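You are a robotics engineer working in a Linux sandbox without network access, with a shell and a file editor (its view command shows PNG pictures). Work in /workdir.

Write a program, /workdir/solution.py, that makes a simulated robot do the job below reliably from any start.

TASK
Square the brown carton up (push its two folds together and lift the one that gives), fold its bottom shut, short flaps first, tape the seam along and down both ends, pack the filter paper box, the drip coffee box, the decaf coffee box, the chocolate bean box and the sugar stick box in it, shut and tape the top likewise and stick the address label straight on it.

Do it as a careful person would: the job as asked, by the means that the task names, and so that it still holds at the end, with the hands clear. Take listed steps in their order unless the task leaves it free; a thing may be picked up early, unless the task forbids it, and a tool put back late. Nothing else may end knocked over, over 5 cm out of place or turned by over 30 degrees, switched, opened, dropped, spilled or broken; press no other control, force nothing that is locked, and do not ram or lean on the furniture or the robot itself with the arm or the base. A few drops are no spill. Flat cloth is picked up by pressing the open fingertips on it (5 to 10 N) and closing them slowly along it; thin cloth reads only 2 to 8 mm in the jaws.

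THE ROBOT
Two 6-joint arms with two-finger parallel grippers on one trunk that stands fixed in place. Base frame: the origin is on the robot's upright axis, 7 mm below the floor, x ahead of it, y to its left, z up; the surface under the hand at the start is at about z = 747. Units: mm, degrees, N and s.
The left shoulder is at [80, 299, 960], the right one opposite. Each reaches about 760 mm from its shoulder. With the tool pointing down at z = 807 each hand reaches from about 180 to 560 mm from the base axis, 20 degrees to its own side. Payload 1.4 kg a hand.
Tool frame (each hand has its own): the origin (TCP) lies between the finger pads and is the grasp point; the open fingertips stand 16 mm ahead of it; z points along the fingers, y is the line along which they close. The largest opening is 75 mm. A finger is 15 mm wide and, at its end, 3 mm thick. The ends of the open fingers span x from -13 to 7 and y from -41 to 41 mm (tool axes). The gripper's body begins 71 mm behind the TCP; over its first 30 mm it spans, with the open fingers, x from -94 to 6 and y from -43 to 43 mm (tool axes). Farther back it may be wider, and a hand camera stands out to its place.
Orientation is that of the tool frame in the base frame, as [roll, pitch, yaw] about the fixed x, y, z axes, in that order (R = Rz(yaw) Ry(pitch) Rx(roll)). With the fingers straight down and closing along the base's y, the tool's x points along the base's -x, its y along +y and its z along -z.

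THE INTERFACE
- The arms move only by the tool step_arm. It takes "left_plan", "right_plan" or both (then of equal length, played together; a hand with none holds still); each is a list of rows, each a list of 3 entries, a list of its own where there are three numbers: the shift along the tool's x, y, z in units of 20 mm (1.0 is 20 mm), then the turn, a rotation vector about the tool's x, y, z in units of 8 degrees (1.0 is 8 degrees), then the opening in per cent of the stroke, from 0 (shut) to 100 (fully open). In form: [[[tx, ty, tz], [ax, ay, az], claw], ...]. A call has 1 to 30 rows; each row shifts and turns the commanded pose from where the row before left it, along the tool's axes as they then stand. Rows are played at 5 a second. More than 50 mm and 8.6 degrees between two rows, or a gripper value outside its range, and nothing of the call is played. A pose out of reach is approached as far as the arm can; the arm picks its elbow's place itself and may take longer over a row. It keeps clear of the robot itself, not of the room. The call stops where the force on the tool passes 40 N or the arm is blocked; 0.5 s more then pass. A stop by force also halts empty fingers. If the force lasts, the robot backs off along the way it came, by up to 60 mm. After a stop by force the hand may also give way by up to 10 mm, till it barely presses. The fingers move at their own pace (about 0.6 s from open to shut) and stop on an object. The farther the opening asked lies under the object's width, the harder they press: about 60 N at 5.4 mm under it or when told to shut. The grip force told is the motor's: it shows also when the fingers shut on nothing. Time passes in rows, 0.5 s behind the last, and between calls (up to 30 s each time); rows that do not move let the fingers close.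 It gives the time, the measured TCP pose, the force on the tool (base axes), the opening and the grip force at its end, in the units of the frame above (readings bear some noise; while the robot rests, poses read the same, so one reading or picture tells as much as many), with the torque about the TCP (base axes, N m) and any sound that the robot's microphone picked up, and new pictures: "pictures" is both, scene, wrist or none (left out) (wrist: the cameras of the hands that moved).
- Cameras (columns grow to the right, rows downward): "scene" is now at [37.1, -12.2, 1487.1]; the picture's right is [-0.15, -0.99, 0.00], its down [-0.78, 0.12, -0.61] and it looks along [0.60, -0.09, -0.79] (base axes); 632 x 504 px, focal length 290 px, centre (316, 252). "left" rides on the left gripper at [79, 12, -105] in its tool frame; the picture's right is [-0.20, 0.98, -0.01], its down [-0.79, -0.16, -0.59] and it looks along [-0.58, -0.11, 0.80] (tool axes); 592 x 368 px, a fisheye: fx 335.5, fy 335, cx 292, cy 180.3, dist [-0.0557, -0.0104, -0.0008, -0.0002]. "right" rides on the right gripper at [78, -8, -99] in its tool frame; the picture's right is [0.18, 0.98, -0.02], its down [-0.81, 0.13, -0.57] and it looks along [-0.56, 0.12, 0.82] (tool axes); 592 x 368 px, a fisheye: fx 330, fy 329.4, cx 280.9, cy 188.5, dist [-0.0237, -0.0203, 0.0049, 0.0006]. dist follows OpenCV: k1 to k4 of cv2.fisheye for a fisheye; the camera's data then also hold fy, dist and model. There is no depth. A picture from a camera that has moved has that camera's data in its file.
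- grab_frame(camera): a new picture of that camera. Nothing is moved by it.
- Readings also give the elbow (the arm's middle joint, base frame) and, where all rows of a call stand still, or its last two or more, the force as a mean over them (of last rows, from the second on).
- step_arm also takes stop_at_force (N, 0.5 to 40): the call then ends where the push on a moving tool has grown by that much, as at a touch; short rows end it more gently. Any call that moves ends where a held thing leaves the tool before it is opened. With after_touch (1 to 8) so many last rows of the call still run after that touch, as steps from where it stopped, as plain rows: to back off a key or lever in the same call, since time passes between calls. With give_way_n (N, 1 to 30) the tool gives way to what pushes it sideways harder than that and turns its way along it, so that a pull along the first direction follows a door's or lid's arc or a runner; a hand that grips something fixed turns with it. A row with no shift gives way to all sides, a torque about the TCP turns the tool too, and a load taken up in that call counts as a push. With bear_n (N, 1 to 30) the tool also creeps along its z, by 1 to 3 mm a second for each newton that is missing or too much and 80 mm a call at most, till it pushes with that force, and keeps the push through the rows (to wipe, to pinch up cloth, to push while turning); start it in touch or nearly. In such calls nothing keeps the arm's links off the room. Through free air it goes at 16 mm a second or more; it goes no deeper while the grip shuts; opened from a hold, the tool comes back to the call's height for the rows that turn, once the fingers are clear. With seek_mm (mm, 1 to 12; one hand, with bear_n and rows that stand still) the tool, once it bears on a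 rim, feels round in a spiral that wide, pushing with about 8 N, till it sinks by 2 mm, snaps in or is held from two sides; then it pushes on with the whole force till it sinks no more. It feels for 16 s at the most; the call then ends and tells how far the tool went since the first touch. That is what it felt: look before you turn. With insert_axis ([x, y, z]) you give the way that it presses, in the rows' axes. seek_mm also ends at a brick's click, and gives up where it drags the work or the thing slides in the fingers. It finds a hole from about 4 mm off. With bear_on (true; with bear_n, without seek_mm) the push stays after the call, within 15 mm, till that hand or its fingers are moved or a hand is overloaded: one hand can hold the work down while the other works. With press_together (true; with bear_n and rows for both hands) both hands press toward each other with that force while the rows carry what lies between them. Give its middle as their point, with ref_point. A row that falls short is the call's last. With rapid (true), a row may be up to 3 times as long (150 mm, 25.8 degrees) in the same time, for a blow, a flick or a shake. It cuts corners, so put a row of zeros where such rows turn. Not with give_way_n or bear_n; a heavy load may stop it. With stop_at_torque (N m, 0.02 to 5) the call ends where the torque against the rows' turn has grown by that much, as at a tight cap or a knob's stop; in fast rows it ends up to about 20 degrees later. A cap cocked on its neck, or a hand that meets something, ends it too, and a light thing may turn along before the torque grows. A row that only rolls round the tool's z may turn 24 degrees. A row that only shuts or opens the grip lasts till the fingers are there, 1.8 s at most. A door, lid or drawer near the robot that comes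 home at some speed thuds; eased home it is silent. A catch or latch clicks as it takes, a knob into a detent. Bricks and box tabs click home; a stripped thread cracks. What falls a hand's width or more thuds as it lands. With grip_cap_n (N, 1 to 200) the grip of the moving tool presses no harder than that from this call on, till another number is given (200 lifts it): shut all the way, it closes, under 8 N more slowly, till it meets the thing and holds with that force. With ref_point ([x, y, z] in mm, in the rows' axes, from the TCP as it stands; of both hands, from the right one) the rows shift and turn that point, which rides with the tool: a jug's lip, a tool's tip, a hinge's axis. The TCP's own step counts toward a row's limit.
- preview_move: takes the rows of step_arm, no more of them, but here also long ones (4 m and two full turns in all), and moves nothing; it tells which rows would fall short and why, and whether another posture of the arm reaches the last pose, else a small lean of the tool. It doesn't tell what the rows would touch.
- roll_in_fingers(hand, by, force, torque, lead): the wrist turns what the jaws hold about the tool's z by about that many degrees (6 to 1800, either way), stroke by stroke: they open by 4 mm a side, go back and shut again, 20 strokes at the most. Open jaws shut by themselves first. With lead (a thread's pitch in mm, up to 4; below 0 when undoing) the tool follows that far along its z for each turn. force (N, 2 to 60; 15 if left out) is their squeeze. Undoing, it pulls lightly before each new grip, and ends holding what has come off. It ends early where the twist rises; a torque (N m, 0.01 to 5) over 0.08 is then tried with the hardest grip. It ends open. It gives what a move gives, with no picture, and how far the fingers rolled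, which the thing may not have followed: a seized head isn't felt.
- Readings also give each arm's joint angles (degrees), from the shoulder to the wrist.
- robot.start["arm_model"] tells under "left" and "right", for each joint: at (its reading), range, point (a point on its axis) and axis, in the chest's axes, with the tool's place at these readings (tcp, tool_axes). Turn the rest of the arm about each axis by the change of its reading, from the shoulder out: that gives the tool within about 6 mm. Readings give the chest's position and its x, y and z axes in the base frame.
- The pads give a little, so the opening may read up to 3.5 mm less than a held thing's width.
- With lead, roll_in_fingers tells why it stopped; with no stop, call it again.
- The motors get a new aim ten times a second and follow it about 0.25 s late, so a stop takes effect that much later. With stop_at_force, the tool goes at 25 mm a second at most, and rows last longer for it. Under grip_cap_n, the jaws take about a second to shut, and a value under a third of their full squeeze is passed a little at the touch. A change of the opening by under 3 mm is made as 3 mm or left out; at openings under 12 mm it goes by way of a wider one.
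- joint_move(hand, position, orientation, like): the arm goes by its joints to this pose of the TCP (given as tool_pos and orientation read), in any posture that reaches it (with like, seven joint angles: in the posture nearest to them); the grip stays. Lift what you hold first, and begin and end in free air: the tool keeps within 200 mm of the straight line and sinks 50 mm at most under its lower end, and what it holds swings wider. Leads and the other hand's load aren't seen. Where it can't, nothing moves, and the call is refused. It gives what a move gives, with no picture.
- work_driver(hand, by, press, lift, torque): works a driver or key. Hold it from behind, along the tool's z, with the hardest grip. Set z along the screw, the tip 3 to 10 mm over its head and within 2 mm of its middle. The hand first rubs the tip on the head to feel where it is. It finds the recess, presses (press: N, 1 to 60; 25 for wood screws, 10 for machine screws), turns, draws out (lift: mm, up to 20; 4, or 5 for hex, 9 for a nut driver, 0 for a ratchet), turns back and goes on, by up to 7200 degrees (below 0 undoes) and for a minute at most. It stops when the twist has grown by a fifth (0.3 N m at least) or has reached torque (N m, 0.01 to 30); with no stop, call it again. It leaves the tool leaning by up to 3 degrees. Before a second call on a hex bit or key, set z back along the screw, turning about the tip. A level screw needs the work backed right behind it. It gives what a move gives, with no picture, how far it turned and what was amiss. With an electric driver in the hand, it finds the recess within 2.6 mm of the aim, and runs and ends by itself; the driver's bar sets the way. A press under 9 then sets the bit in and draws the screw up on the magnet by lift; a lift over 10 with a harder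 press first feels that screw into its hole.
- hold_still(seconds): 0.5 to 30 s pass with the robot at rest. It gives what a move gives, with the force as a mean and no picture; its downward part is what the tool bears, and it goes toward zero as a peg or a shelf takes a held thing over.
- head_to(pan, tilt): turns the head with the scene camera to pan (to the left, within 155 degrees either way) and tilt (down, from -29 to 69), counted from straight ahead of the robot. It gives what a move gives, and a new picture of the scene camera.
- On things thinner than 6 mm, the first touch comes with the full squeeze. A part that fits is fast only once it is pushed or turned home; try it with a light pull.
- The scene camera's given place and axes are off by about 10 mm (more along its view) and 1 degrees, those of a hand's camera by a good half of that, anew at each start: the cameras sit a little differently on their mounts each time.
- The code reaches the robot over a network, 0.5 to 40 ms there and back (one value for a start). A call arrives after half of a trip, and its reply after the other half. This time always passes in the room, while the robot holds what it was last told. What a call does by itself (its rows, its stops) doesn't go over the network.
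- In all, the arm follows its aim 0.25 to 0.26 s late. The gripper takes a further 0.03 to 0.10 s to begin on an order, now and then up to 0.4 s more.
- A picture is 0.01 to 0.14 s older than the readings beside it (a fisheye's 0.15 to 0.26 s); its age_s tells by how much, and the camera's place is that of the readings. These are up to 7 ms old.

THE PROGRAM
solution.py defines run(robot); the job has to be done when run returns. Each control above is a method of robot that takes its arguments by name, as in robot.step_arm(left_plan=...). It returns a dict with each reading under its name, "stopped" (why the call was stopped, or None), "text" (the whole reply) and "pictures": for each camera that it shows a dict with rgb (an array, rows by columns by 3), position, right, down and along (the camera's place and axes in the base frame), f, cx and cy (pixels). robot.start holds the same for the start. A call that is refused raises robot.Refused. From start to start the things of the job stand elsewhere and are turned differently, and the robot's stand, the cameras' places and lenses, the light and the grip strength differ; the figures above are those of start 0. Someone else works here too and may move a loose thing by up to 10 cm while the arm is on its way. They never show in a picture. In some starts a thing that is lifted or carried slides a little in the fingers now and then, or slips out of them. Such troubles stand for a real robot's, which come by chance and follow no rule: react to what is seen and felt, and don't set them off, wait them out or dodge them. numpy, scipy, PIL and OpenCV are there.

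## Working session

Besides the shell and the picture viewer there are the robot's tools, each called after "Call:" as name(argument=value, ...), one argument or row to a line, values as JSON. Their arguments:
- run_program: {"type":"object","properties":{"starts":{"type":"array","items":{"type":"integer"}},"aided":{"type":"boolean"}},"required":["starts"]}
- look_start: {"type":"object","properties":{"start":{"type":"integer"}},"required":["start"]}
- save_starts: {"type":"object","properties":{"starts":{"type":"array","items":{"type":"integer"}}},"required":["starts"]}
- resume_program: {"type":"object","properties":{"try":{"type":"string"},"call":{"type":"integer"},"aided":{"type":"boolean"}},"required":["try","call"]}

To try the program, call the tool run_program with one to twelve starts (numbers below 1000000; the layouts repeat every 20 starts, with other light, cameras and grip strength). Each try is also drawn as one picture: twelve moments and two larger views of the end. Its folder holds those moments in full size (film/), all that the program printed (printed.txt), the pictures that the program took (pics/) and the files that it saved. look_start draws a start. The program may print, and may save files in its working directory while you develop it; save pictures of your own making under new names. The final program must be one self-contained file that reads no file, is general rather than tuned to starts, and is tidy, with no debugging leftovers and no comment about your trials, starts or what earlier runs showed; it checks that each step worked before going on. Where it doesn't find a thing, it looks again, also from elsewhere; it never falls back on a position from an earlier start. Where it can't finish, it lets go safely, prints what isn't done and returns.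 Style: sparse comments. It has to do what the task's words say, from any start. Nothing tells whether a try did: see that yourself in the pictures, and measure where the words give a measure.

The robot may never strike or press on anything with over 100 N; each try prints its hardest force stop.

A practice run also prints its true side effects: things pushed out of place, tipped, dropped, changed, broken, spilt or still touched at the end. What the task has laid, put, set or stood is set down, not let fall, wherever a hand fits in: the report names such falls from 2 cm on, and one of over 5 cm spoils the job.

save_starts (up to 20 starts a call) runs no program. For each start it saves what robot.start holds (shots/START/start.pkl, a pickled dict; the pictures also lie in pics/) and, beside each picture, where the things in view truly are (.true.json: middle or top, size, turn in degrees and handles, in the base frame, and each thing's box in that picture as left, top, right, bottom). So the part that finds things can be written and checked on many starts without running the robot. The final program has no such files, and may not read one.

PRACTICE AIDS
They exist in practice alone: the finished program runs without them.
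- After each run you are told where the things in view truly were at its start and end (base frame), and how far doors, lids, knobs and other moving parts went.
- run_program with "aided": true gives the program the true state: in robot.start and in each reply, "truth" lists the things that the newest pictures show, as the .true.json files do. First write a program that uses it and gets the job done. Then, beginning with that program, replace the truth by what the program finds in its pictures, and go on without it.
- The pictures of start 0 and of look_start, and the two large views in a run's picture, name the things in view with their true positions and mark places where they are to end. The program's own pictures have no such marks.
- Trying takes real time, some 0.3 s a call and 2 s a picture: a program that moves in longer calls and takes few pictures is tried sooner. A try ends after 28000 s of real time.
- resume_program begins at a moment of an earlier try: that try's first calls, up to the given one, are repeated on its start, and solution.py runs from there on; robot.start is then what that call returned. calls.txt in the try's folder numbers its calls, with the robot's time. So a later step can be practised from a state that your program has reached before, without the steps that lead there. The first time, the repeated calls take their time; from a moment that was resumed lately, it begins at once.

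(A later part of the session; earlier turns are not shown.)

```bash
cd /workdir && wc -l src/*.py && cat src/tape.py
```

```text
   327 src/boxes.py
   192 src/calib.py
    51 src/cam.py
   262 src/fold.py
   148 src/kin.py
   207 src/label.py
   123 src/main.py
    95 src/move.py
   234 src/plan.py
   228 src/rig.py
   529 src/see.py
   297 src/tape.py
   113 src/things.py
  2806 total


GUN_GRIPS = {"right": pose((-47, -18, 0), ry(-15) @ DOWN), "left": pose((-74, -18, 0), ry(-7))}
STEADY = 14.0
MEETING = pose((335, -12, 1190), rz(1) @ ry(14) @ rx(81))


def hold_gun(cell, hand, grip, name="gun"):
    cell.gun_grip = grip
    cell.hold(hand, name, moved(inv(grip), GUN_BALLS), GUN_WEIGHT, apply(inv(grip), GUN_MIDDLE))


def grip_gun(cell, hand, grip):
    cell.settle(hand)
    cell.grip(hand, 0, grip_cap_n=200)
    cell.dry_width = 22 + 7 * abs(grip[2, 1])
    if abs(cell.opening(hand) - 22 - 7 * abs(grip[2, 1])) > 5:
        note('opening', cell.opening(hand))
        cell.grip(hand, 50)
        raise Trouble("the %s hand missed the tape gun's handle" % hand)


def drawn_back(T, by):
    return raised(T, by) if T[2, 2] < -0.8 else T @ pose((0, 0, -by))


def about_handle(angle):
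    return pose((0, -18, 0), rx(angle)) @ pose((0, 18, 0))


def gun_ease(cell, hand, G, grip, cant=0):
    """A hand that leans to the side by cant tips the gun so far as it shuts on the handle."""
    balls, solids, T = hand_balls(45), cell.solids("gun", "table"), G @ about_handle(cant) @ grip
    plate = Solids([Block(G @ pose((0, -5, -28)), (96, 58, 3))]).room(moved(T, np.vstack([hand_balls(55), hand_balls(22)])))
    near = min(plate - 3, Solids(cell.blocks["table"]).room(moved(T, balls)), Solids(gun_blocks(G)[1:]).room(moved(T, balls)) + 7)
    return min(15, ease(hand, T, balls, solids), ease(hand, drawn_back(T, 70), balls, solids), 10 + 3 * near) - abs(cant) / 5


def pick_gun(cell, hand, G, grip, cant, name="gun"):
    cell.travel(hand, drawn_back(G @ about_handle(cant) @ grip, 70), 45 + 10 * abs(grip[2, 1]), dwell=1)
    view = cell.look(hand)
    found = find_handle_in(cell, view, G) if cell.gun_out else find_gun_in(cell, view, G)
    there = alike(G, found, 35 if cell.gun_out else 12)
    confirm(cell, "tape gun", G, there)
    note('  gun hover', found is not None and (inv(G) @ found)[:3, 3].round())
    T = cell.taken_at = within_reach(hand, [A @ about_handle(cant) @ grip for A in (found if there else G, G)])
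    cell.move({hand: [within_reach(hand, [drawn_back(T, 45), cell.aim(hand)]), T]}, speed=60)
    grip_gun(cell, hand, grip)
    hold_gun(cell, hand, grip, name)
    cell.gun_out = True
    del cell.blocks["gun"]
    cell.go(hand, best_of([raised(T, z) for z in (100, 70, 40)], lambda A: solve_arm(hand, A)[1], 1), speed=60)


def shift_gun(cell, G):
    """Takes a fallen gun by the upper side of its handle, and lays it flat where a hand can take it in its usual way."""
    upper, others, plans = max((rx(a) for a in range(0, 360, 90)), key=lambda R: G[2, :3] @ R[:, 2]), cell.solids("gun", "table"), []
    outline = np.vstack([b.balls(70) for b in gun_blocks(np.eye(4))])
    low, high = (-110, -65, -1, -32, -35, 260, -450, -200), (-52, 65, 1, 32, 35, 640, 500, 200)

    def grip(v):
        return pose((v[0], -18, 0), upper @ ry(v[1]) @ rz(180 * (v[2] > 0)) @ DOWN)

    def laid(v, flat):
        L = spot(cell, *v[5:]) @ flat @ about_handle(v[4])
        return raised(L, cell.table - moved(L, outline)[:, 2].min())

    for hand, (taker, flat) in itertools.product(HANDS, zip(("right", "left"), GUN_RESTS)):
        def taking(v):
            return gun_ease(cell, hand, G, grip(v), v[3]) + (v[0] + 52) / 8

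        def score(v):
            L, later = laid(v, flat), gun_ease(cell, taker, spot(cell, *v[5:]) @ flat, GUN_GRIPS[taker])
            room = min(others.room(moved(L, outline)) - 20, cell.inland(L[:3, 3]) - 70, 10 - abs(v[4]) / 8)
            return min(room, taking(v), *(gun_ease(cell, hand, raised(L, z), grip(v)) for z in (0, 50))) + (later + taking(v)) / 20

        value, first = search(taking, low[:4], high[:4], 14, 100)
        if value > -5 and upper[:, 2] @ flat[2, :3] > -0.5:
            cant = 20 * np.cross(upper[:, 2], flat[2, :3])[0]
            places = itertools.product((340, 420, 500, 580), range(-350, 400, 100), range(-180, 180, 30))
            value, v = search(score, low, high, 11, 100, [(*first, cant, *place) for place in places])
            note('  gun plan', hand, taker, round(value), v.round())
            plans.append((value, hand, laid(v, flat), v))
    value, hand, L, v = max(plans, key=lambda plan: plan[0], default=[-99] * 4)
    if value < -12:
        raise Trouble("the tape gun lies where no hand can take it")
    pick_gun(cell, hand, G, grip(v), v[3], "fallen gun")
    set_gun_down(cell, hand, L, 50, 62)


def take_gun(cell):
    """Gets the gun into one of the hands, in that hand's usual way."""
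    for _ in range(4):
        cell.rest()
        G = see_gun(cell)
        value, hand, cant = max((gun_ease(cell, h, G, GUN_GRIPS[h], a), h, a) for h in HANDS for a in (0, -10, 10, -20, 20))
        note('  gun', G[:3, 3].round(), round(heading(G)), G[2, :3].round(1), hand, round(value), cant)
        if value > -8:
            return pick_gun(cell, hand, G, GUN_GRIPS[hand], cant)
        shift_gun(cell, G)
    raise Trouble("the tape gun does not come to lie well")


def pass_gun(cell, giver, taker):
    cell.travel(giver, MEETING @ cell.gun_grip, speed=120)
    cell.settle(giver)
    cell.travel(taker, MEETING @ GUN_GRIPS[taker] @ pose((0, 0, -75)), 45)
    G = see_held_gun(cell, giver)
    cell.go(taker, G @ GUN_GRIPS[taker] @ pose((0, 0, -45)), speed=100)
    cell.go(taker, G @ GUN_GRIPS[taker], speed=40)
    grip_gun(cell, taker, GUN_GRIPS[taker])
    cell.hold(giver)
    hold_gun(cell, taker, GUN_GRIPS[taker])
    cell.move({h: cell.aim(h) for h in HANDS}, dwell=1)
    cell.grip(giver, 45)
    cell.go(giver, pose(-70 * side(giver) * G[:3, 2]) @ cell.aim(giver), speed=60)
    hold_gun(cell, taker, inv(see_held_gun(cell, taker)) @ cell.at(taker))
    cell.rest(giver)


def set_gun_down(cell, hand, G, height, width):
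    T = G @ cell.gun_grip
    cell.travel(hand, raised(T, height), speed=120)
    cell.go(hand, raised(T, 12), speed=60)
    cell.settle(hand)
    cell.move({hand: [T, Goal(T, push=-5 * UP, at=cell.arms[hand].load[1])]}, speed=30, dwell=2)
    cell.hold(hand)
    cell.go(hand, T)
    cell.grip(hand, width)
    cell.blocks["gun"] = gun_blocks(G)
    cell.go(hand, drawn_back(T, 70), speed=80)


def return_gun(cell):
    homes = [cell.gun_home @ pose((x, 0, 0)) for x in (0, 10, 20, 30)]
    set_gun_down(cell, "right", best_of(homes, lambda G: ease("right", G @ cell.gun_grip, PALM, Solids(TRUNK)), 12), 90, 45)
    cell.gun_out = False


class Roller:
    """Leads the tape gun's roller over the carton; s runs along the seam from its middle, z up from the lid."""

    def __init__(self, cell, grip):
        self.cell, self.grip, self.seam = cell, grip, cell.carton.rim @ pose((0, 0, 0), rz(-90))
        self.nose = apply(inv(grip), ROLLER)
        self.drag, self.found, self.lag, self.aside = np.zeros(3), np.zeros(3), 0.0, 0.0

    def point(self, s, z, lean):
        """The wrist sags under the gun without reading so, which draws a low roller toward the robot."""
        return vec(s, self.aside + 7 * math.cos(math.radians(lean)), z)

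    def tool(self, s, z, lean):
        return self.seam @ pose(self.point(s, z, lean), ry(lean) @ axes((0, 1, 0), x=-UP)) @ pose(-ROLLER) @ self.grip

    def goal(self, s, z, lean, push):
        return Goal(self.tool(s, z, lean), push=self.seam[:3, :3] @ push, at=self.nose)

    def lead(self, s, z, lean, press=(0, 0, 0), within=4):
        """Presses as asked, wherever the board proves to be; the other ways it adds pull till the roller is there."""
        free, T = np.equal(press, 0), self.tool(s, z, lean)
        self.drag[self.drag * press < 0], self.found[free] = 0, 0
        J = jacobian("left", solve_arm("left", T)[0])
        J = self.seam[:3, :3].T @ (J[:3] + np.cross(J[3:].T, T[:3, :3] @ self.nose / 1000).T)
        give, ways = np.linalg.eigh((1000 * J / np.degrees(STIFFNESS) @ J.T)[np.ix_(free, free)])
        for _ in range(6):
            aim = self.point(s, z, lean) + self.found
            self.drag[~free], self.drag[free] = np.clip(self.drag[~free], -2, 2), ways @ np.clip(self.drag[free] @ ways, -4, 4)
            self.cell.move({"left": self.goal(aim[0], aim[2], lean, press + self.drag)}, speed=40, dwell=1)
            error = aim - apply(inv(self.seam) @ self.cell.at("left"), self.nose)
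            note('>', round(s), round(z), *-error.round().astype(int), 'd', *self.drag.round(1), 'f', round(self.found.sum()), 'p', round(np.sum(press), 1), 'r', self.cell.heard.count('rip'))
            self.found[~free] -= error[~free]
            if np.abs(self.found).max() > 24:
                break
            if np.abs(error[free]).max() >= within:
                self.drag[free] += ways @ np.clip(0.8 * error[free] @ ways / (give + 1.5), -1.2, 1.2)
            elif np.abs(error[~free]).sum() < 3:
                return
        if np.abs(error).max() > within + 8 or np.abs(self.found).max() > 24:
            raise Trouble("the tape gun's roller has lost its way on the carton")

    def lay(self, stops, press):
        """Rolls along these stops till the tape is heard to run without a break: harder each time, and more to one side."""
        heard, stops, press = self.cell.heard, np.array(stops, float), vec(*press)
        rips = heard.count("rip") + 2
        for share, aside in ((1, 0), (1.25, 6), (1.4, -12), (1.6, 6)):
            if aside:
                self.aside += aside
                stops[0, :2] += 3 * unit(stops[0, :2] - stops[1, :2])
                self.lead(*(stops[0, :2] - 6 * unit(press)[::2]), stops[0, 2], within=7)
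            snaps = heard.count("snap")
            for stop in stops:
                self.lead(*stop, share * press, 6 if abs(stop[0]) > 80 else 10)
            if heard.count("rip") >= rips and heard.count("snap") == snaps:
                return
        raise Trouble("the tape does not take on the carton")


def steadying_hold(cell, roller, least):
    """The gun's lean at the last wall, and where the right fingertips can bear on the lid across the left arm."""
    end, balls, options = LONG / 2 + ROLLER_RADIUS, np.vstack([hand_balls(22), moved(inv(roller.grip), GUN_BALLS)]), []
    for lean in range(60, 96, 5):
        goals = [roller.goal(end + ds, z, lean, (f, 0, 0))
                 for ds, z, f in ((-21, 14, 0), (5, 14, 0), (0, -14, -5), (3, -48, -5))]
        value = min(ease("left", g.T, balls, cell.solids("carton", "gun")) for g in goals)
        if value > 8:
            real = [arm_balls("left", solve_arm("left", g.T)[0], balls[24:], whole=True) for g in goals]
            told = [cell.told_balls("left", g) for g in goals]
            options.append((lean, 3 * value, Solids([], np.vstack(real)), Solids([], np.vstack(told))))
    if not options:
        return None
    rim, fist = cell.carton.rim, hand_balls(0)
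    lid = Solids([Block(raised(rim, -50), (WIDE, LONG, 100))])

    def plan(v):
        return options[min(int(v[0]), len(options) - 1)], rim @ tip((v[1], v[2], 0), slant(*v[3:]))

    def score(v):
        (_, value, real, told), T = plan(v)
        q, margin = solve_arm("right", T)
        if margin < 0:
            return margin - 100
        return min(value, 10 * margin, 10 * lid.room(moved(T, fist[16:])),
                   real.room(arm_balls("right", q, fist, whole=True)) + 15,
                   *(told.room(cell.told_balls("right", Goal(T, push=-f * UP))) for f in (0, STEADY)))

    seeds = [(i + 0.5, -28, -28, 45, tilt, 15) for i in range(len(options)) for tilt in (25, 32, 40)]
    value, v = search(score, (0, -60, -80, -40, 0, -180), (len(options), 60, 90, 140, 70, 180), 50, 1200, seeds)
    note('steady', round(value), plan(v)[0][0], v)
    return (plan(v)[0][0], plan(v)[1]) if value > least else None


def hold_lid(cell, y, z, width, force=0):
    return Goal(cell.carton.rim @ tip((1 + force / 2.5, y, z), rz(-11) @ ry(-2) @ axes(rx(50) @ -UP, x=(0, -1, 0))), width, -force * UP)


def start_tape(cell, roller):
    """Lays the tape up the first wall and onto the lid, while the right hand holds the flaps shut."""
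    end, top = LONG / 2 + ROLLER_RADIUS, ROLLER_RADIUS
    cell.travel("left", roller.tool(-end - 35, -48, 5), speed=120)
    cell.travel("right", hold_lid(cell, -40, 70, 70).T, 70)
    confirm_carton(cell)
    cell.move({"right": [hold_lid(cell, -40, *a) for a in ((40, 70), (25, 62, 8), (15, 55, 11), (3, 48, 18))]},
              speed=30, dwell=3)
    show(cell, 'held')
    shut = gap(cell.at("right"), cell.aim("right"))[0] < 24
    cell.carton.flaps[cell.carton.turns // 2] = (90, 90) if shut else (60, 25)
    set_carton(cell, cell.carton)
    cell.heard.clear()
    try:
        if not shut:
            raise Trouble("the long flaps do not go down under the hand")
        roller.lead(-end - 8, -48, 5)
        roller.lay([(-end, z, 5) for z in (-48, -30, -14)], (4.5, 0, 0))
        roller.lag = 0.6 * roller.found[0]
        roller.lead(-end - 2, -5, 8, within=10)
        roller.lead(-end - 1, top + 8, 12, within=6)
        roller.lead(roller.lag - 88, top + 8, 16, within=14)
        roller.lay([(s, top, 16) for s in (roller.lag - 98, -72, -50)], -7.5 * UP)
    except Trouble:
        z = apply(inv(roller.seam) @ cell.aim("left"), roller.nose)[2]
        cell.move({"left": [cell.aim("left"), roller.tool(-end - 30, z + 20, 10), roller.tool(-end - 100, z + 60, 10)]}, speed=60)
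        raise
    finally:
        cell.move({"right": [hold_lid(cell, y, z, 48) for y, z in ((-40, 3), (-50, 15), (-110, 45))]}, speed=50)
    cell.rest("right")


def run_tape(cell):
    roller, end, top = Roller(cell, cell.gun_grip), LONG / 2 + ROLLER_RADIUS, ROLLER_RADIUS
    hold = steadying_hold(cell, roller, 28)
    if hold is None:
        raise Trouble("the arms cannot tape the carton where it stands")
    lean, steady = hold
    start_tape(cell, roller)
    roller.lay([(s, top, angle) for s, angle in ((-45, 20), (-15, 26), (20, 32))], -7.5 * UP)
    roller.lay([(s, top, 36) for s in (35, 70, 101 + roller.lag)], -7.5 * UP)
    roller.lead(97, top + 8, 40, within=10)
    roller.lead(102, top + 8, lean, within=8)
    cell.travel("right", raised(steady, 20), 0, speed=120)
    cell.move({"right": [steady, Goal(steady, push=-STEADY * UP)]}, speed=30, dwell=2)
    roller.lead(end + 7, top + 4, lean, within=6)
    roller.lead(end + 7, -11 - roller.lag / 2, lean, within=4)
    roller.lay([(end, z, lean) for z in (-12 - roller.lag / 2, -33, -52)], (-4.5, 0, 0))
    note(len(cell.heard)); show(cell, 'wall')
    roller.lead(end + 6, -45, lean, within=8)
    cell.move({"right": [steady, raised(steady, 20)]}, speed=50)
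    cell.rest("right")
    cell.move({"left": [roller.tool(end + 30, -40, 45), roller.tool(end + 60, -35, 10), roller.tool(end + 110, 0, 10)]},
              speed=60)


def seam_is_taped(cell):
    """Tape is much deeper in colour than the board beside it."""
    rim, view = see_carton(cell).rim, cell.look()
    at = view.project(apply(rim, np.array([[(x, y, 0) for y in range(-96, 97, 6)] for x in (0, -50, 50)])))
    depth = cv2.remap(np.abs(chroma(view)[0] - view.white[0]).astype(np.float32), at.astype(np.float32), None, cv2.INTER_LINEAR)
    return np.mean(depth[0] > 1.7 * np.median(depth[1:])) > 0.95
```

```bash
cd /workdir && cat src/fold.py && cat src/main.py
```

```text
SQUARED_AT = (410, 90, 8)


def squaring_stage(flat, v, angle, force=0, off=0, dip=None):
    """Fingertips at the two folds when the carton has opened by angle; the right fold is the one that rises."""
    shift = v[0] * np.interp(angle, (30, 90), (0, 1))
    left = vec(v[1], LONG / 2 - 1.5 + shift + off, np.interp(angle, (20, 45, 75), (0, 4, 10)))
    right = vec(v[1], shift - LONG / 2 - off, 1) + rx(-angle) @ vec(0, -150, 0)
    push = force * flat[:3, :3] @ (unit(left - right) if dip is None else rx(-dip)[:, 1])
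    leans = (rx(-35) @ ry(-v[2]) @ rz(v[3]),
             rx(np.interp(angle, (20, 90), (-18, v[4]))) @ ry(-np.interp(angle, (30, 135), v[5:7])) @ rz(v[7]))
    return {h: Goal(flat @ tip(p, R @ DOWN), 0, f) for h, p, R, f in zip(HANDS, (left, right), leans, (-push * (1, 1, 0), push))}


def squaring_plan(cell, flat):
    solids, fist, others = cell.solids("carton", "table"), hand_balls(0), cell.solids("carton", "table", "trunk")
    usual = vec(np.clip(SQUARED_AT[1] - flat[1, 3], -130, 0), 0, 10, 0, -35, 15, 25, 0)

    def score(v):
        stages = [squaring_stage(flat, v, 0, off=13)] + [squaring_stage(flat, v, a) for a in (45, 90, 136)]
        poses = [(h, s[h].T) for s in stages[:3] for h in HANDS] + [("right", stages[3]["right"].T)]
        poses += [(h, raised(stages[0][h].T, 50)) for h in HANDS]
        value = min([15, cell.apart(stages[2])] + [ease(h, T, fist, solids) for h, T in poses])
        value = min(value, others.room(Carton(flat @ pose((0, v[0], 0))).block.balls(60)) - 20)
        return value - np.dot(np.abs(v - usual), (0.01, 0.08, 0.04, 0.02, 0.06, 0.04, 0.04, 0.04))

    return search(score, (-200, -25, -5, -30, -35, -5, 5, -30), (40, 25, 35, 30, -15, 35, 50, 30), 14.9, 40, [usual])


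def squaring_spot(cell):
    """A place for the flat carton with room for a hand between it and the tape gun, turned to suit the right arm."""
    places = (spot(cell, *SQUARED_AT) @ pose((0, y, 0), rz((y - 20) / 12)) for y in range(20, 200, 10))
    return best_of(places, lambda flat: Solids(cell.blocks["gun"]).room(flat_block(flat).balls(20)), 55)


def dragging_touch(cell, hand, places):
    balls, solids = hand_balls(40)[8:], cell.solids("carton")
    usual = vec(0, 110 * side(hand) - 75, -20 * side(hand), 10)

    def touch(v):
        return tip((*v[:2], 11), slant(v[2], v[3], v[2])) @ pose((-7, 0, 0))

    def score(v):
        poses = [raised(P @ touch(v), z) for P in places for z in (0, 30)]
        return min([20, cell.inland(poses[0][:3, 3]) - 10] + [ease(hand, T, balls, solids) for T in poses]) - np.abs(v - usual).sum() / 30

    return touch(search(score, usual - (110, 40, 40, 5), usual + (110, 60, 40, 35), 19, 60, [usual])[1])


def drag_flat(cell, goal, force=8):
    start = cell.flat
    touches = {h: dragging_touch(cell, h, (start, goal)) for h in HANDS}

    def stage(share, z=0, press=0, pull=0):
        return {h: Goal(raised(blend(start, goal, share) @ H, z), 40, pull * unit((goal @ H - start @ H)[:3, 3]) - press * UP)
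                for h, H in touches.items()}

    for h in HANDS:
        cell.travel(h, stage(0, 30)[h].T, 40)
    confirm_carton(cell)
    together(cell, [stage(0), stage(0, 0, force)] + [stage(s, 0, force, 0.3 * force) for s in (0, 0.25, 0.5, 0.75, 1)], speed=45, dwell=2)
    show(cell, 'dragged')
    together(cell, [stage(1, 0, force), stage(1), stage(1, 30)], speed=60)
    cell.flat, cell.blocks["carton"] = goal, [flat_block(goal)]


def square_up(cell):
    flat = cell.flat
    value, v = squaring_plan(cell, flat)
    note('square', round(value), v.round())
    if value < -3:
        raise Trouble("the hands cannot get at the carton's folds")
    start = squaring_stage(flat, v, 0, off=13)
    for h in HANDS:
        cell.travel(h, raised(start[h].T, 50), 0)
    confirm_carton(cell)
    cell.settle(*HANDS)
    cell.move({h: [g.T, Goal(g.T, push=-3 * UP)] for h, g in start.items()}, speed=60, dwell=2)
    floor = {h: cell.at(h)[2, 3] - start[h].T[2, 3] + (h == "right") for h in HANDS}

    def stage(*a, **kw):
        goals = squaring_stage(flat, v, *a, **kw)
        for h in HANDS:
            goals[h].T = raised(goals[h].T, floor[h])
        return goals

    def span_after(*steps):
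        together(cell, [stage(*a) for a in steps], speed=35, dwell=2)
        show(cell, 'open')
        return gap(*(cell.at(h) @ pose((0, 0, 16)) for h in HANDS))[0]

    shut = span_after((0, 0), (0, 7), (10, 9), (10, 12))
    for force in (16, 21) * cell.loosened + (27, 31, 35):
        span_after((10, force))
        if span_after((15, 0.85 * force), (22, min(20, 0.8 * force)), (30, min(15, 0.75 * force))) < shut - 7:
            cell.loosened = True
            break
    else:
        together(cell, [stage(*a) for a in ((10, 9), (0, 7), (0, 0), (0, 0, 13))], speed=35)
        raise Trouble("the carton does not open")
    together(cell, [stage(*a) for a in ((45, 10), (60, 7), (75, 5), (90, 4))], speed=40)
    cell.move({"right": stage(95, 7, dip=72)["right"]}, dwell=2)
    cell.move({"left": [stage(90, off=3)["left"], raised(stage(90, off=30)["left"].T, 50)]}, speed=60)
    set_carton(cell, Carton(flat @ pose((0, v[0], 0))))
    cell.rest("left")
    cell.move({"right": [stage(*a, dip=75)["right"] for a in ((110, 6), (120, 5), (130, 4.5), (136, 4))]}, speed=40, dwell=50)
    show(cell, 'over', 'right')
    back = [stage(*a, dip=75)["right"] for a in ((125, 2), (110, 1), (100, 0))]
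    cell.move({"right": back + [raised(back[-1].T, 35)]}, speed=40)


def spring(angle):
    """The force that it takes to fold a long flap this far; it eases once the crease has broken."""
    return np.interp(angle, (0, 10, 20, 30, 45, 75, 90), (0, 3, 4.5, 6, 6, 5, 6))


def flap_stroke(cell, hand, bearing, touch, width, style, last, usual, low, high, beside=()):
    """A function that gives the goal for pushing a flap at some angle; style(v, angle) turns the hand."""
    hinge, solids, balls = cell.carton.hinge(bearing), cell.solids("carton"), hand_balls(width)

    def goal(v, angle, force=0):
        face = hinge @ pose((0, 0, 0), ry(-angle))
        return Goal(tip(apply(face, touch), cell.carton.place[:3, :3] @ style(v, angle)), width, -force * face[:3, 0])

    def score(v):
        room = [ease(hand, goal(v, a).T, balls, solids) for a in np.linspace(-25, last, 5)]
        room += [cell.apart({hand: goal(v, a, spring(a)), other(hand): mate}) + 10 for a, mate in beside]
        return min(25, *room) - np.abs(v - usual).sum() / 10

    value, v = search(score, low, high, 24.9, 20, [usual])
    note('flap', bearing, round(value), v.round())
    if value < 0:
        raise Trouble("the %s hand cannot get at the carton's flap" % hand)
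    return lambda *a: goal(v, *a)


def short_stroke(cell, hand, last):
    """While the carton is loose, the hands push a little toward its sharp corners, against its spring."""
    def style(v, angle):
        tilt, lean = np.interp(angle, (45, 110, 170), (81, 35, 12)), np.interp(angle, (35, 110), v[:2])
        return rx(-side(hand) * tilt) @ ry(-lean) @ axes(-UP, x=(0, side(hand), 0)) @ rz(v[2])

    touch = (6, 11 * (cell.carton.turns == 1), 55)
    return flap_stroke(cell, hand, 90 * side(hand), touch, 0, style, last, (16, 12, 0), (5, -5, -20), (21, 14, 20))


def long_strokes(cell):
    """The right hand's two fingertips keep the carton from turning; they are level enough not to skid."""
    def near(v, angle):
        return ry(-np.interp(angle, (60, 90), v)) @ DOWN

    def far(v, angle):
        return ry(np.interp(angle, (0, 90), v[:2])) @ axes(rx(-v[2]) @ -UP, x=(0, 1, 0)) @ rz(v[3])

    right = flap_stroke(cell, "right", 180, (3, 5, 58), 70, near, 92, (80, 60), (77, 40), (82, 70))
    beside = [(a, right(b, spring(b))) for a, b in ((-18, -18), (25, 25), (70, 92), (92, 92))]
    return right, flap_stroke(cell, "left", 0, (5, 0, 58), 0, far, 92, (-8, 15, 50, 0), (-10, -5, 30, -30), (5, 20, 60, 30), beside)


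def push_flaps(cell, strokes, *steps, **kw):
    cell.move({h: [stroke(*step) for step in steps] for h, stroke in strokes.items()}, **kw)


def fold_short_flaps(cell, last):
    strokes = {h: short_stroke(cell, h, last) for h in HANDS}
    for h in HANDS:
        cell.travel(h, strokes[h](-22).T, 0)
    confirm_carton(cell)
    cell.settle(*HANDS)
    push_flaps(cell, strokes, (0,), *[(a, min(5, 1 + a / 25)) for a in np.linspace(15, last, 9)], speed=45, dwell=25)
    show(cell, 'short')
    push_flaps(cell, strokes, (last - 20, 2), *[(a,) for a in np.linspace(last - 45, -25, 5)], speed=70)
    cell.carton.flaps[cell.carton.turns // 2, 0] = min(90, 0.58 * last)
    cell.rest()
    return see_carton(cell)


def crease(cell, strokes, angles, steady=lambda push: {}):
    """Folds long flaps step by step, pushing harder where a fingertip lags, lest it slide down to the hinge."""
    extra, hinge = {h: np.zeros(3) for h in strokes}, cell.carton.place[:3, 1]
    for angle in angles:
        extra = {h: 0.7 * force for h, force in extra.items()}
        for _ in range(5):
            goals = {h: stroke(angle, spring(angle)) for h, stroke in strokes.items()}
            goals = {h: Goal(g.T, g.width, g.push[:3] + extra[h]) for h, g in goals.items()}
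            cell.move({**goals, **steady(sum(g.push[:3] for g in goals.values()) * (1, 1, 0))}, speed=40, dwell=1)
            lags = {h: np.cross(hinge, np.cross((g.T - cell.at(h))[:3, 3], hinge)) for h, g in goals.items()}
            show(cell, '>a%d x%s lag[]' % (angle, np.ravel([e[::2] for e in extra.values()])))
            extra = {h: np.clip(extra[h] + 0.12 * (lags[h] - np.clip(lags[h], -3, 3)), -4, 4) for h in strokes}
            if max(map(np.linalg.norm, lags.values())) < 8:
                break


def tuck_short_flaps(cell, near):
    """The short flaps spring up: the left hand's sloping edge holds both down till the near long flap covers them."""
    rim, solids, fist = cell.carton.rim, cell.solids("carton"), hand_balls(0)

    def sole(v, z):
        return rim @ pose((np.interp(z, (48, 66), (26, 12)), 0, z), rz(v[0]) @ ry(-v[1])) @ tip((0, -58, 0), axes(rx(-38.3) @ -UP, x=(0, -1, 0)))

    value, v = search(lambda v: min([20] + [ease("left", sole(v, z), fist, solids) for z in (0, 95)]) - np.abs(v).sum() / 4,
                      (-12, -5), (12, 8), 19.9, 20, [(0, 0)])
    note('sole', round(value), v)
    cell.travel("left", sole(v, 95), 0)
    confirm_carton(cell)
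    cell.settle(*HANDS)
    cell.move({"left": [sole(v, 66), sole(v, 48), Goal(sole(v, 20), push=-3 * UP), Goal(sole(v, -3), push=-9 * UP)]}, speed=40, dwell=2)
    show(cell, 'sole')
    if cell.at("left")[2, 3] > cell.aim("left")[2, 3] + 12:
        cell.move({"left": [sole(v, 48), sole(v, 95)]}, speed=30)
        raise Trouble("the short flaps do not go down")
    cell.move({"right": near(0)}, speed=40)
    crease(cell, {"right": near}, (10, 20, 32, 42, 50), lambda push: {"left": Goal(sole(v, -3), push=-9 * UP - 0.6 * push)})
    show(cell, 'near50')
    cell.move({"right": near(32, 2.5), "left": Goal(sole(v, -3), push=-6 * UP)}, speed=40)
    cell.go("left", sole(v, 95), speed=60)
    show(cell, 'out')


def press_long_flaps(cell, near, far):
    together(cell, [{"right": near(92, 7), "left": far(92, 7)}], dwell=30)
    show(cell, 'long')
    shut = all(gap(cell.at(h), cell.aim(h))[0] < 21 for h in HANDS)
    together(cell, [{"right": near(*a), "left": far(*a)} for a in ((70, 2), (45,), (15,), (-18,))], speed=70)
    if not shut:
        raise Trouble("the long flaps do not fold")
    cell.carton.flaps[cell.carton.turns // 2, 1] = 55
    set_carton(cell, cell.carton)


def fold_bottom(cell):
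    to_bench(cell, FOLDING)
    if cell.carton.flaps[0, 0] < 45:
        if abs(fold_short_flaps(cell, 45).shear) > 15:
            raise Trouble("the carton has gone askew")
        fold_short_flaps(cell, 170)
        to_bench(cell, FOLDING)
    near, far = long_strokes(cell)
    strokes = {"right": near, "left": far}
    for h, stroke in strokes.items():
        cell.travel(h, stroke(-18).T, stroke(-18).width)
    confirm_carton(cell)
    cell.settle(*HANDS)
    push_flaps(cell, strokes, (0,), speed=40)
    crease(cell, strokes, (10, 20, 30, 40, 50, 62, 75))
    press_long_flaps(cell, near, far)


def fold_top(cell):
    to_bench(cell, FOLDING)
    fold_short_flaps(cell, 102)
    near, far = long_strokes(cell)
    cell.travel("right", near(-18).T, near(-18).width)
    tuck_short_flaps(cell, near)
    cell.travel("left", far(-18).T, 0)
    show(cell, 'near')
    cell.move({"left": far(0)}, speed=40)
    crease(cell, {"left": far, "right": lambda angle, force: near(30 + 0.7 * angle, force)}, (10, 20, 30, 40, 50, 62, 75))
    show(cell, 'both')
    press_long_flaps(cell, near, far)


def working_zone(cell):
    return [Block(spot(cell, 475, 80), (650, 460, 200))]


def make_room(cell):
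    find_things(cell)
    goal = squaring_spot(cell)
    for _ in range(4):
        swept = [flat_block(blend(cell.flat, goal, s)) for s in (0.25, 0.5, 0.75, 1)]
        swept = [Block(b.T, b.size + (45, 45, 200)) for b in swept] + [Block(goal @ pose((0, 140, 0)), (160, 120, 200))]
        if np.all(np.less(gap(cell.flat, goal), (16, 4))):
            break
        clear_boxes(cell, working_zone(cell) + swept, swept)
        drag_flat(cell, goal)
        cell.rest()
        see_flat(cell)
    clear_boxes(cell, working_zone(cell) + swept)


def square_carton(cell):
    if cell.carton is None or find_flat_in(cell, cell.look()) is not None:
        cell.carton = None
        make_room(cell)
        square_up(cell)
        cell.rest()
    if abs(see_carton(cell).shear) > 30:
        raise Trouble("the carton does not stay open")


def turn_bottom_up(cell):
    roll_carton(cell, 1)


def turn_top_up(cell):
    roll_carton(cell, 3)
    clear_boxes(cell, working_zone(cell))


def pack_boxes(cell):
    for name in BOXES:
        if name not in cell.packed:
            to_bench(cell, BENCH, lambda: cell.packed and packing_plan(cell, cell.carton, name)[0] > 6)
            pack_box(cell, name)


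def tape_seam(cell):
    end = cell.carton.turns // 2
    if cell.carton.flaps[end, 1] < 45:
        (fold_bottom, fold_top)[end](cell)
    if not cell.taped[end]:
        to_bench(cell, (BENCH, SEALING)[end], lambda: steadying_hold(cell, Roller(cell, GUN_GRIPS["left"]), 42))
        take_gun(cell)
        if cell.holding["right"]:
            pass_gun(cell, "right", "left")
        run_tape(cell)
        cell.taped[end] = True
        free_hands(cell)
    cell.taped[end] = seam_is_taped(cell)
    if not cell.taped[end]:
        raise Trouble("the tape does not cover the seam")


def take_stock(cell, hand):
    """Notes what a hand has lost, and lets go of what it has caught without meaning to."""
    name, width = cell.holding[hand], cell.opening(hand)
    if name == "label" or cell.arms[hand].width > 8 or name and width > 8:
        return
    if name and cell.carton and np.abs(apply(inv(cell.carton.place), cell.at(hand)[:3, 3])[:2]).max() < LONG:
        cell.lost_over_carton = name
    cell.hold(hand)
    cell.grip(hand, min(STROKE, width + 20), grip_cap_n=200)


def free_hands(cell):
    """Puts back whatever the hands hold, and a tape gun that has fallen, and parks them."""
    for hand in HANDS:
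        take_stock(cell, hand)
        if cell.holding[hand] in (*BOXES, "fallen gun"):
            put_back(cell, hand)
    cell.rest()
    if cell.gun_out and "gun" not in cell.holding.values():
        see_carton(cell)
        take_gun(cell)
    if cell.holding["left"] == "gun":
        pass_gun(cell, "left", "right")
    if cell.holding["right"] == "gun":
        return_gun(cell)
    cell.rest()


STEPS = [("look the table over", get_ready), ("make room", make_room), ("square the carton", square_carton),
         ("turn its bottom up", turn_bottom_up), ("fold the bottom", fold_bottom), ("tape the bottom", tape_seam),
         ("turn it top up", turn_top_up), ("pack the boxes", pack_boxes), ("fold the top", fold_top),
         ("tape the top", tape_seam), ("stick the label on", stick_label)]


def persist(cell, step, tries=7):
    done = False
    for attempt in range(tries + 1):
        try:
            if attempt:
                free_hands(cell)
            if not done and attempt < tries:
                step(cell)
                done = True
                free_hands(cell)
            return done
        except Trouble as trouble:
            print("Trouble: %s." % trouble)
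            note('TROUBLE', trouble, where())
    return False


def run(robot):
    cell = Cell(robot)
    for i, (_, step) in enumerate(STEPS):
        if not persist(cell, step):
            persist(cell, lambda _: [put_back(cell, h) for h in HANDS if cell.holding[h] == "label"], 2)
            print("Not done: %s." % ", ".join(name for name, _ in STEPS[i:]))
            return
    print("The carton is packed, taped and labelled.")
```

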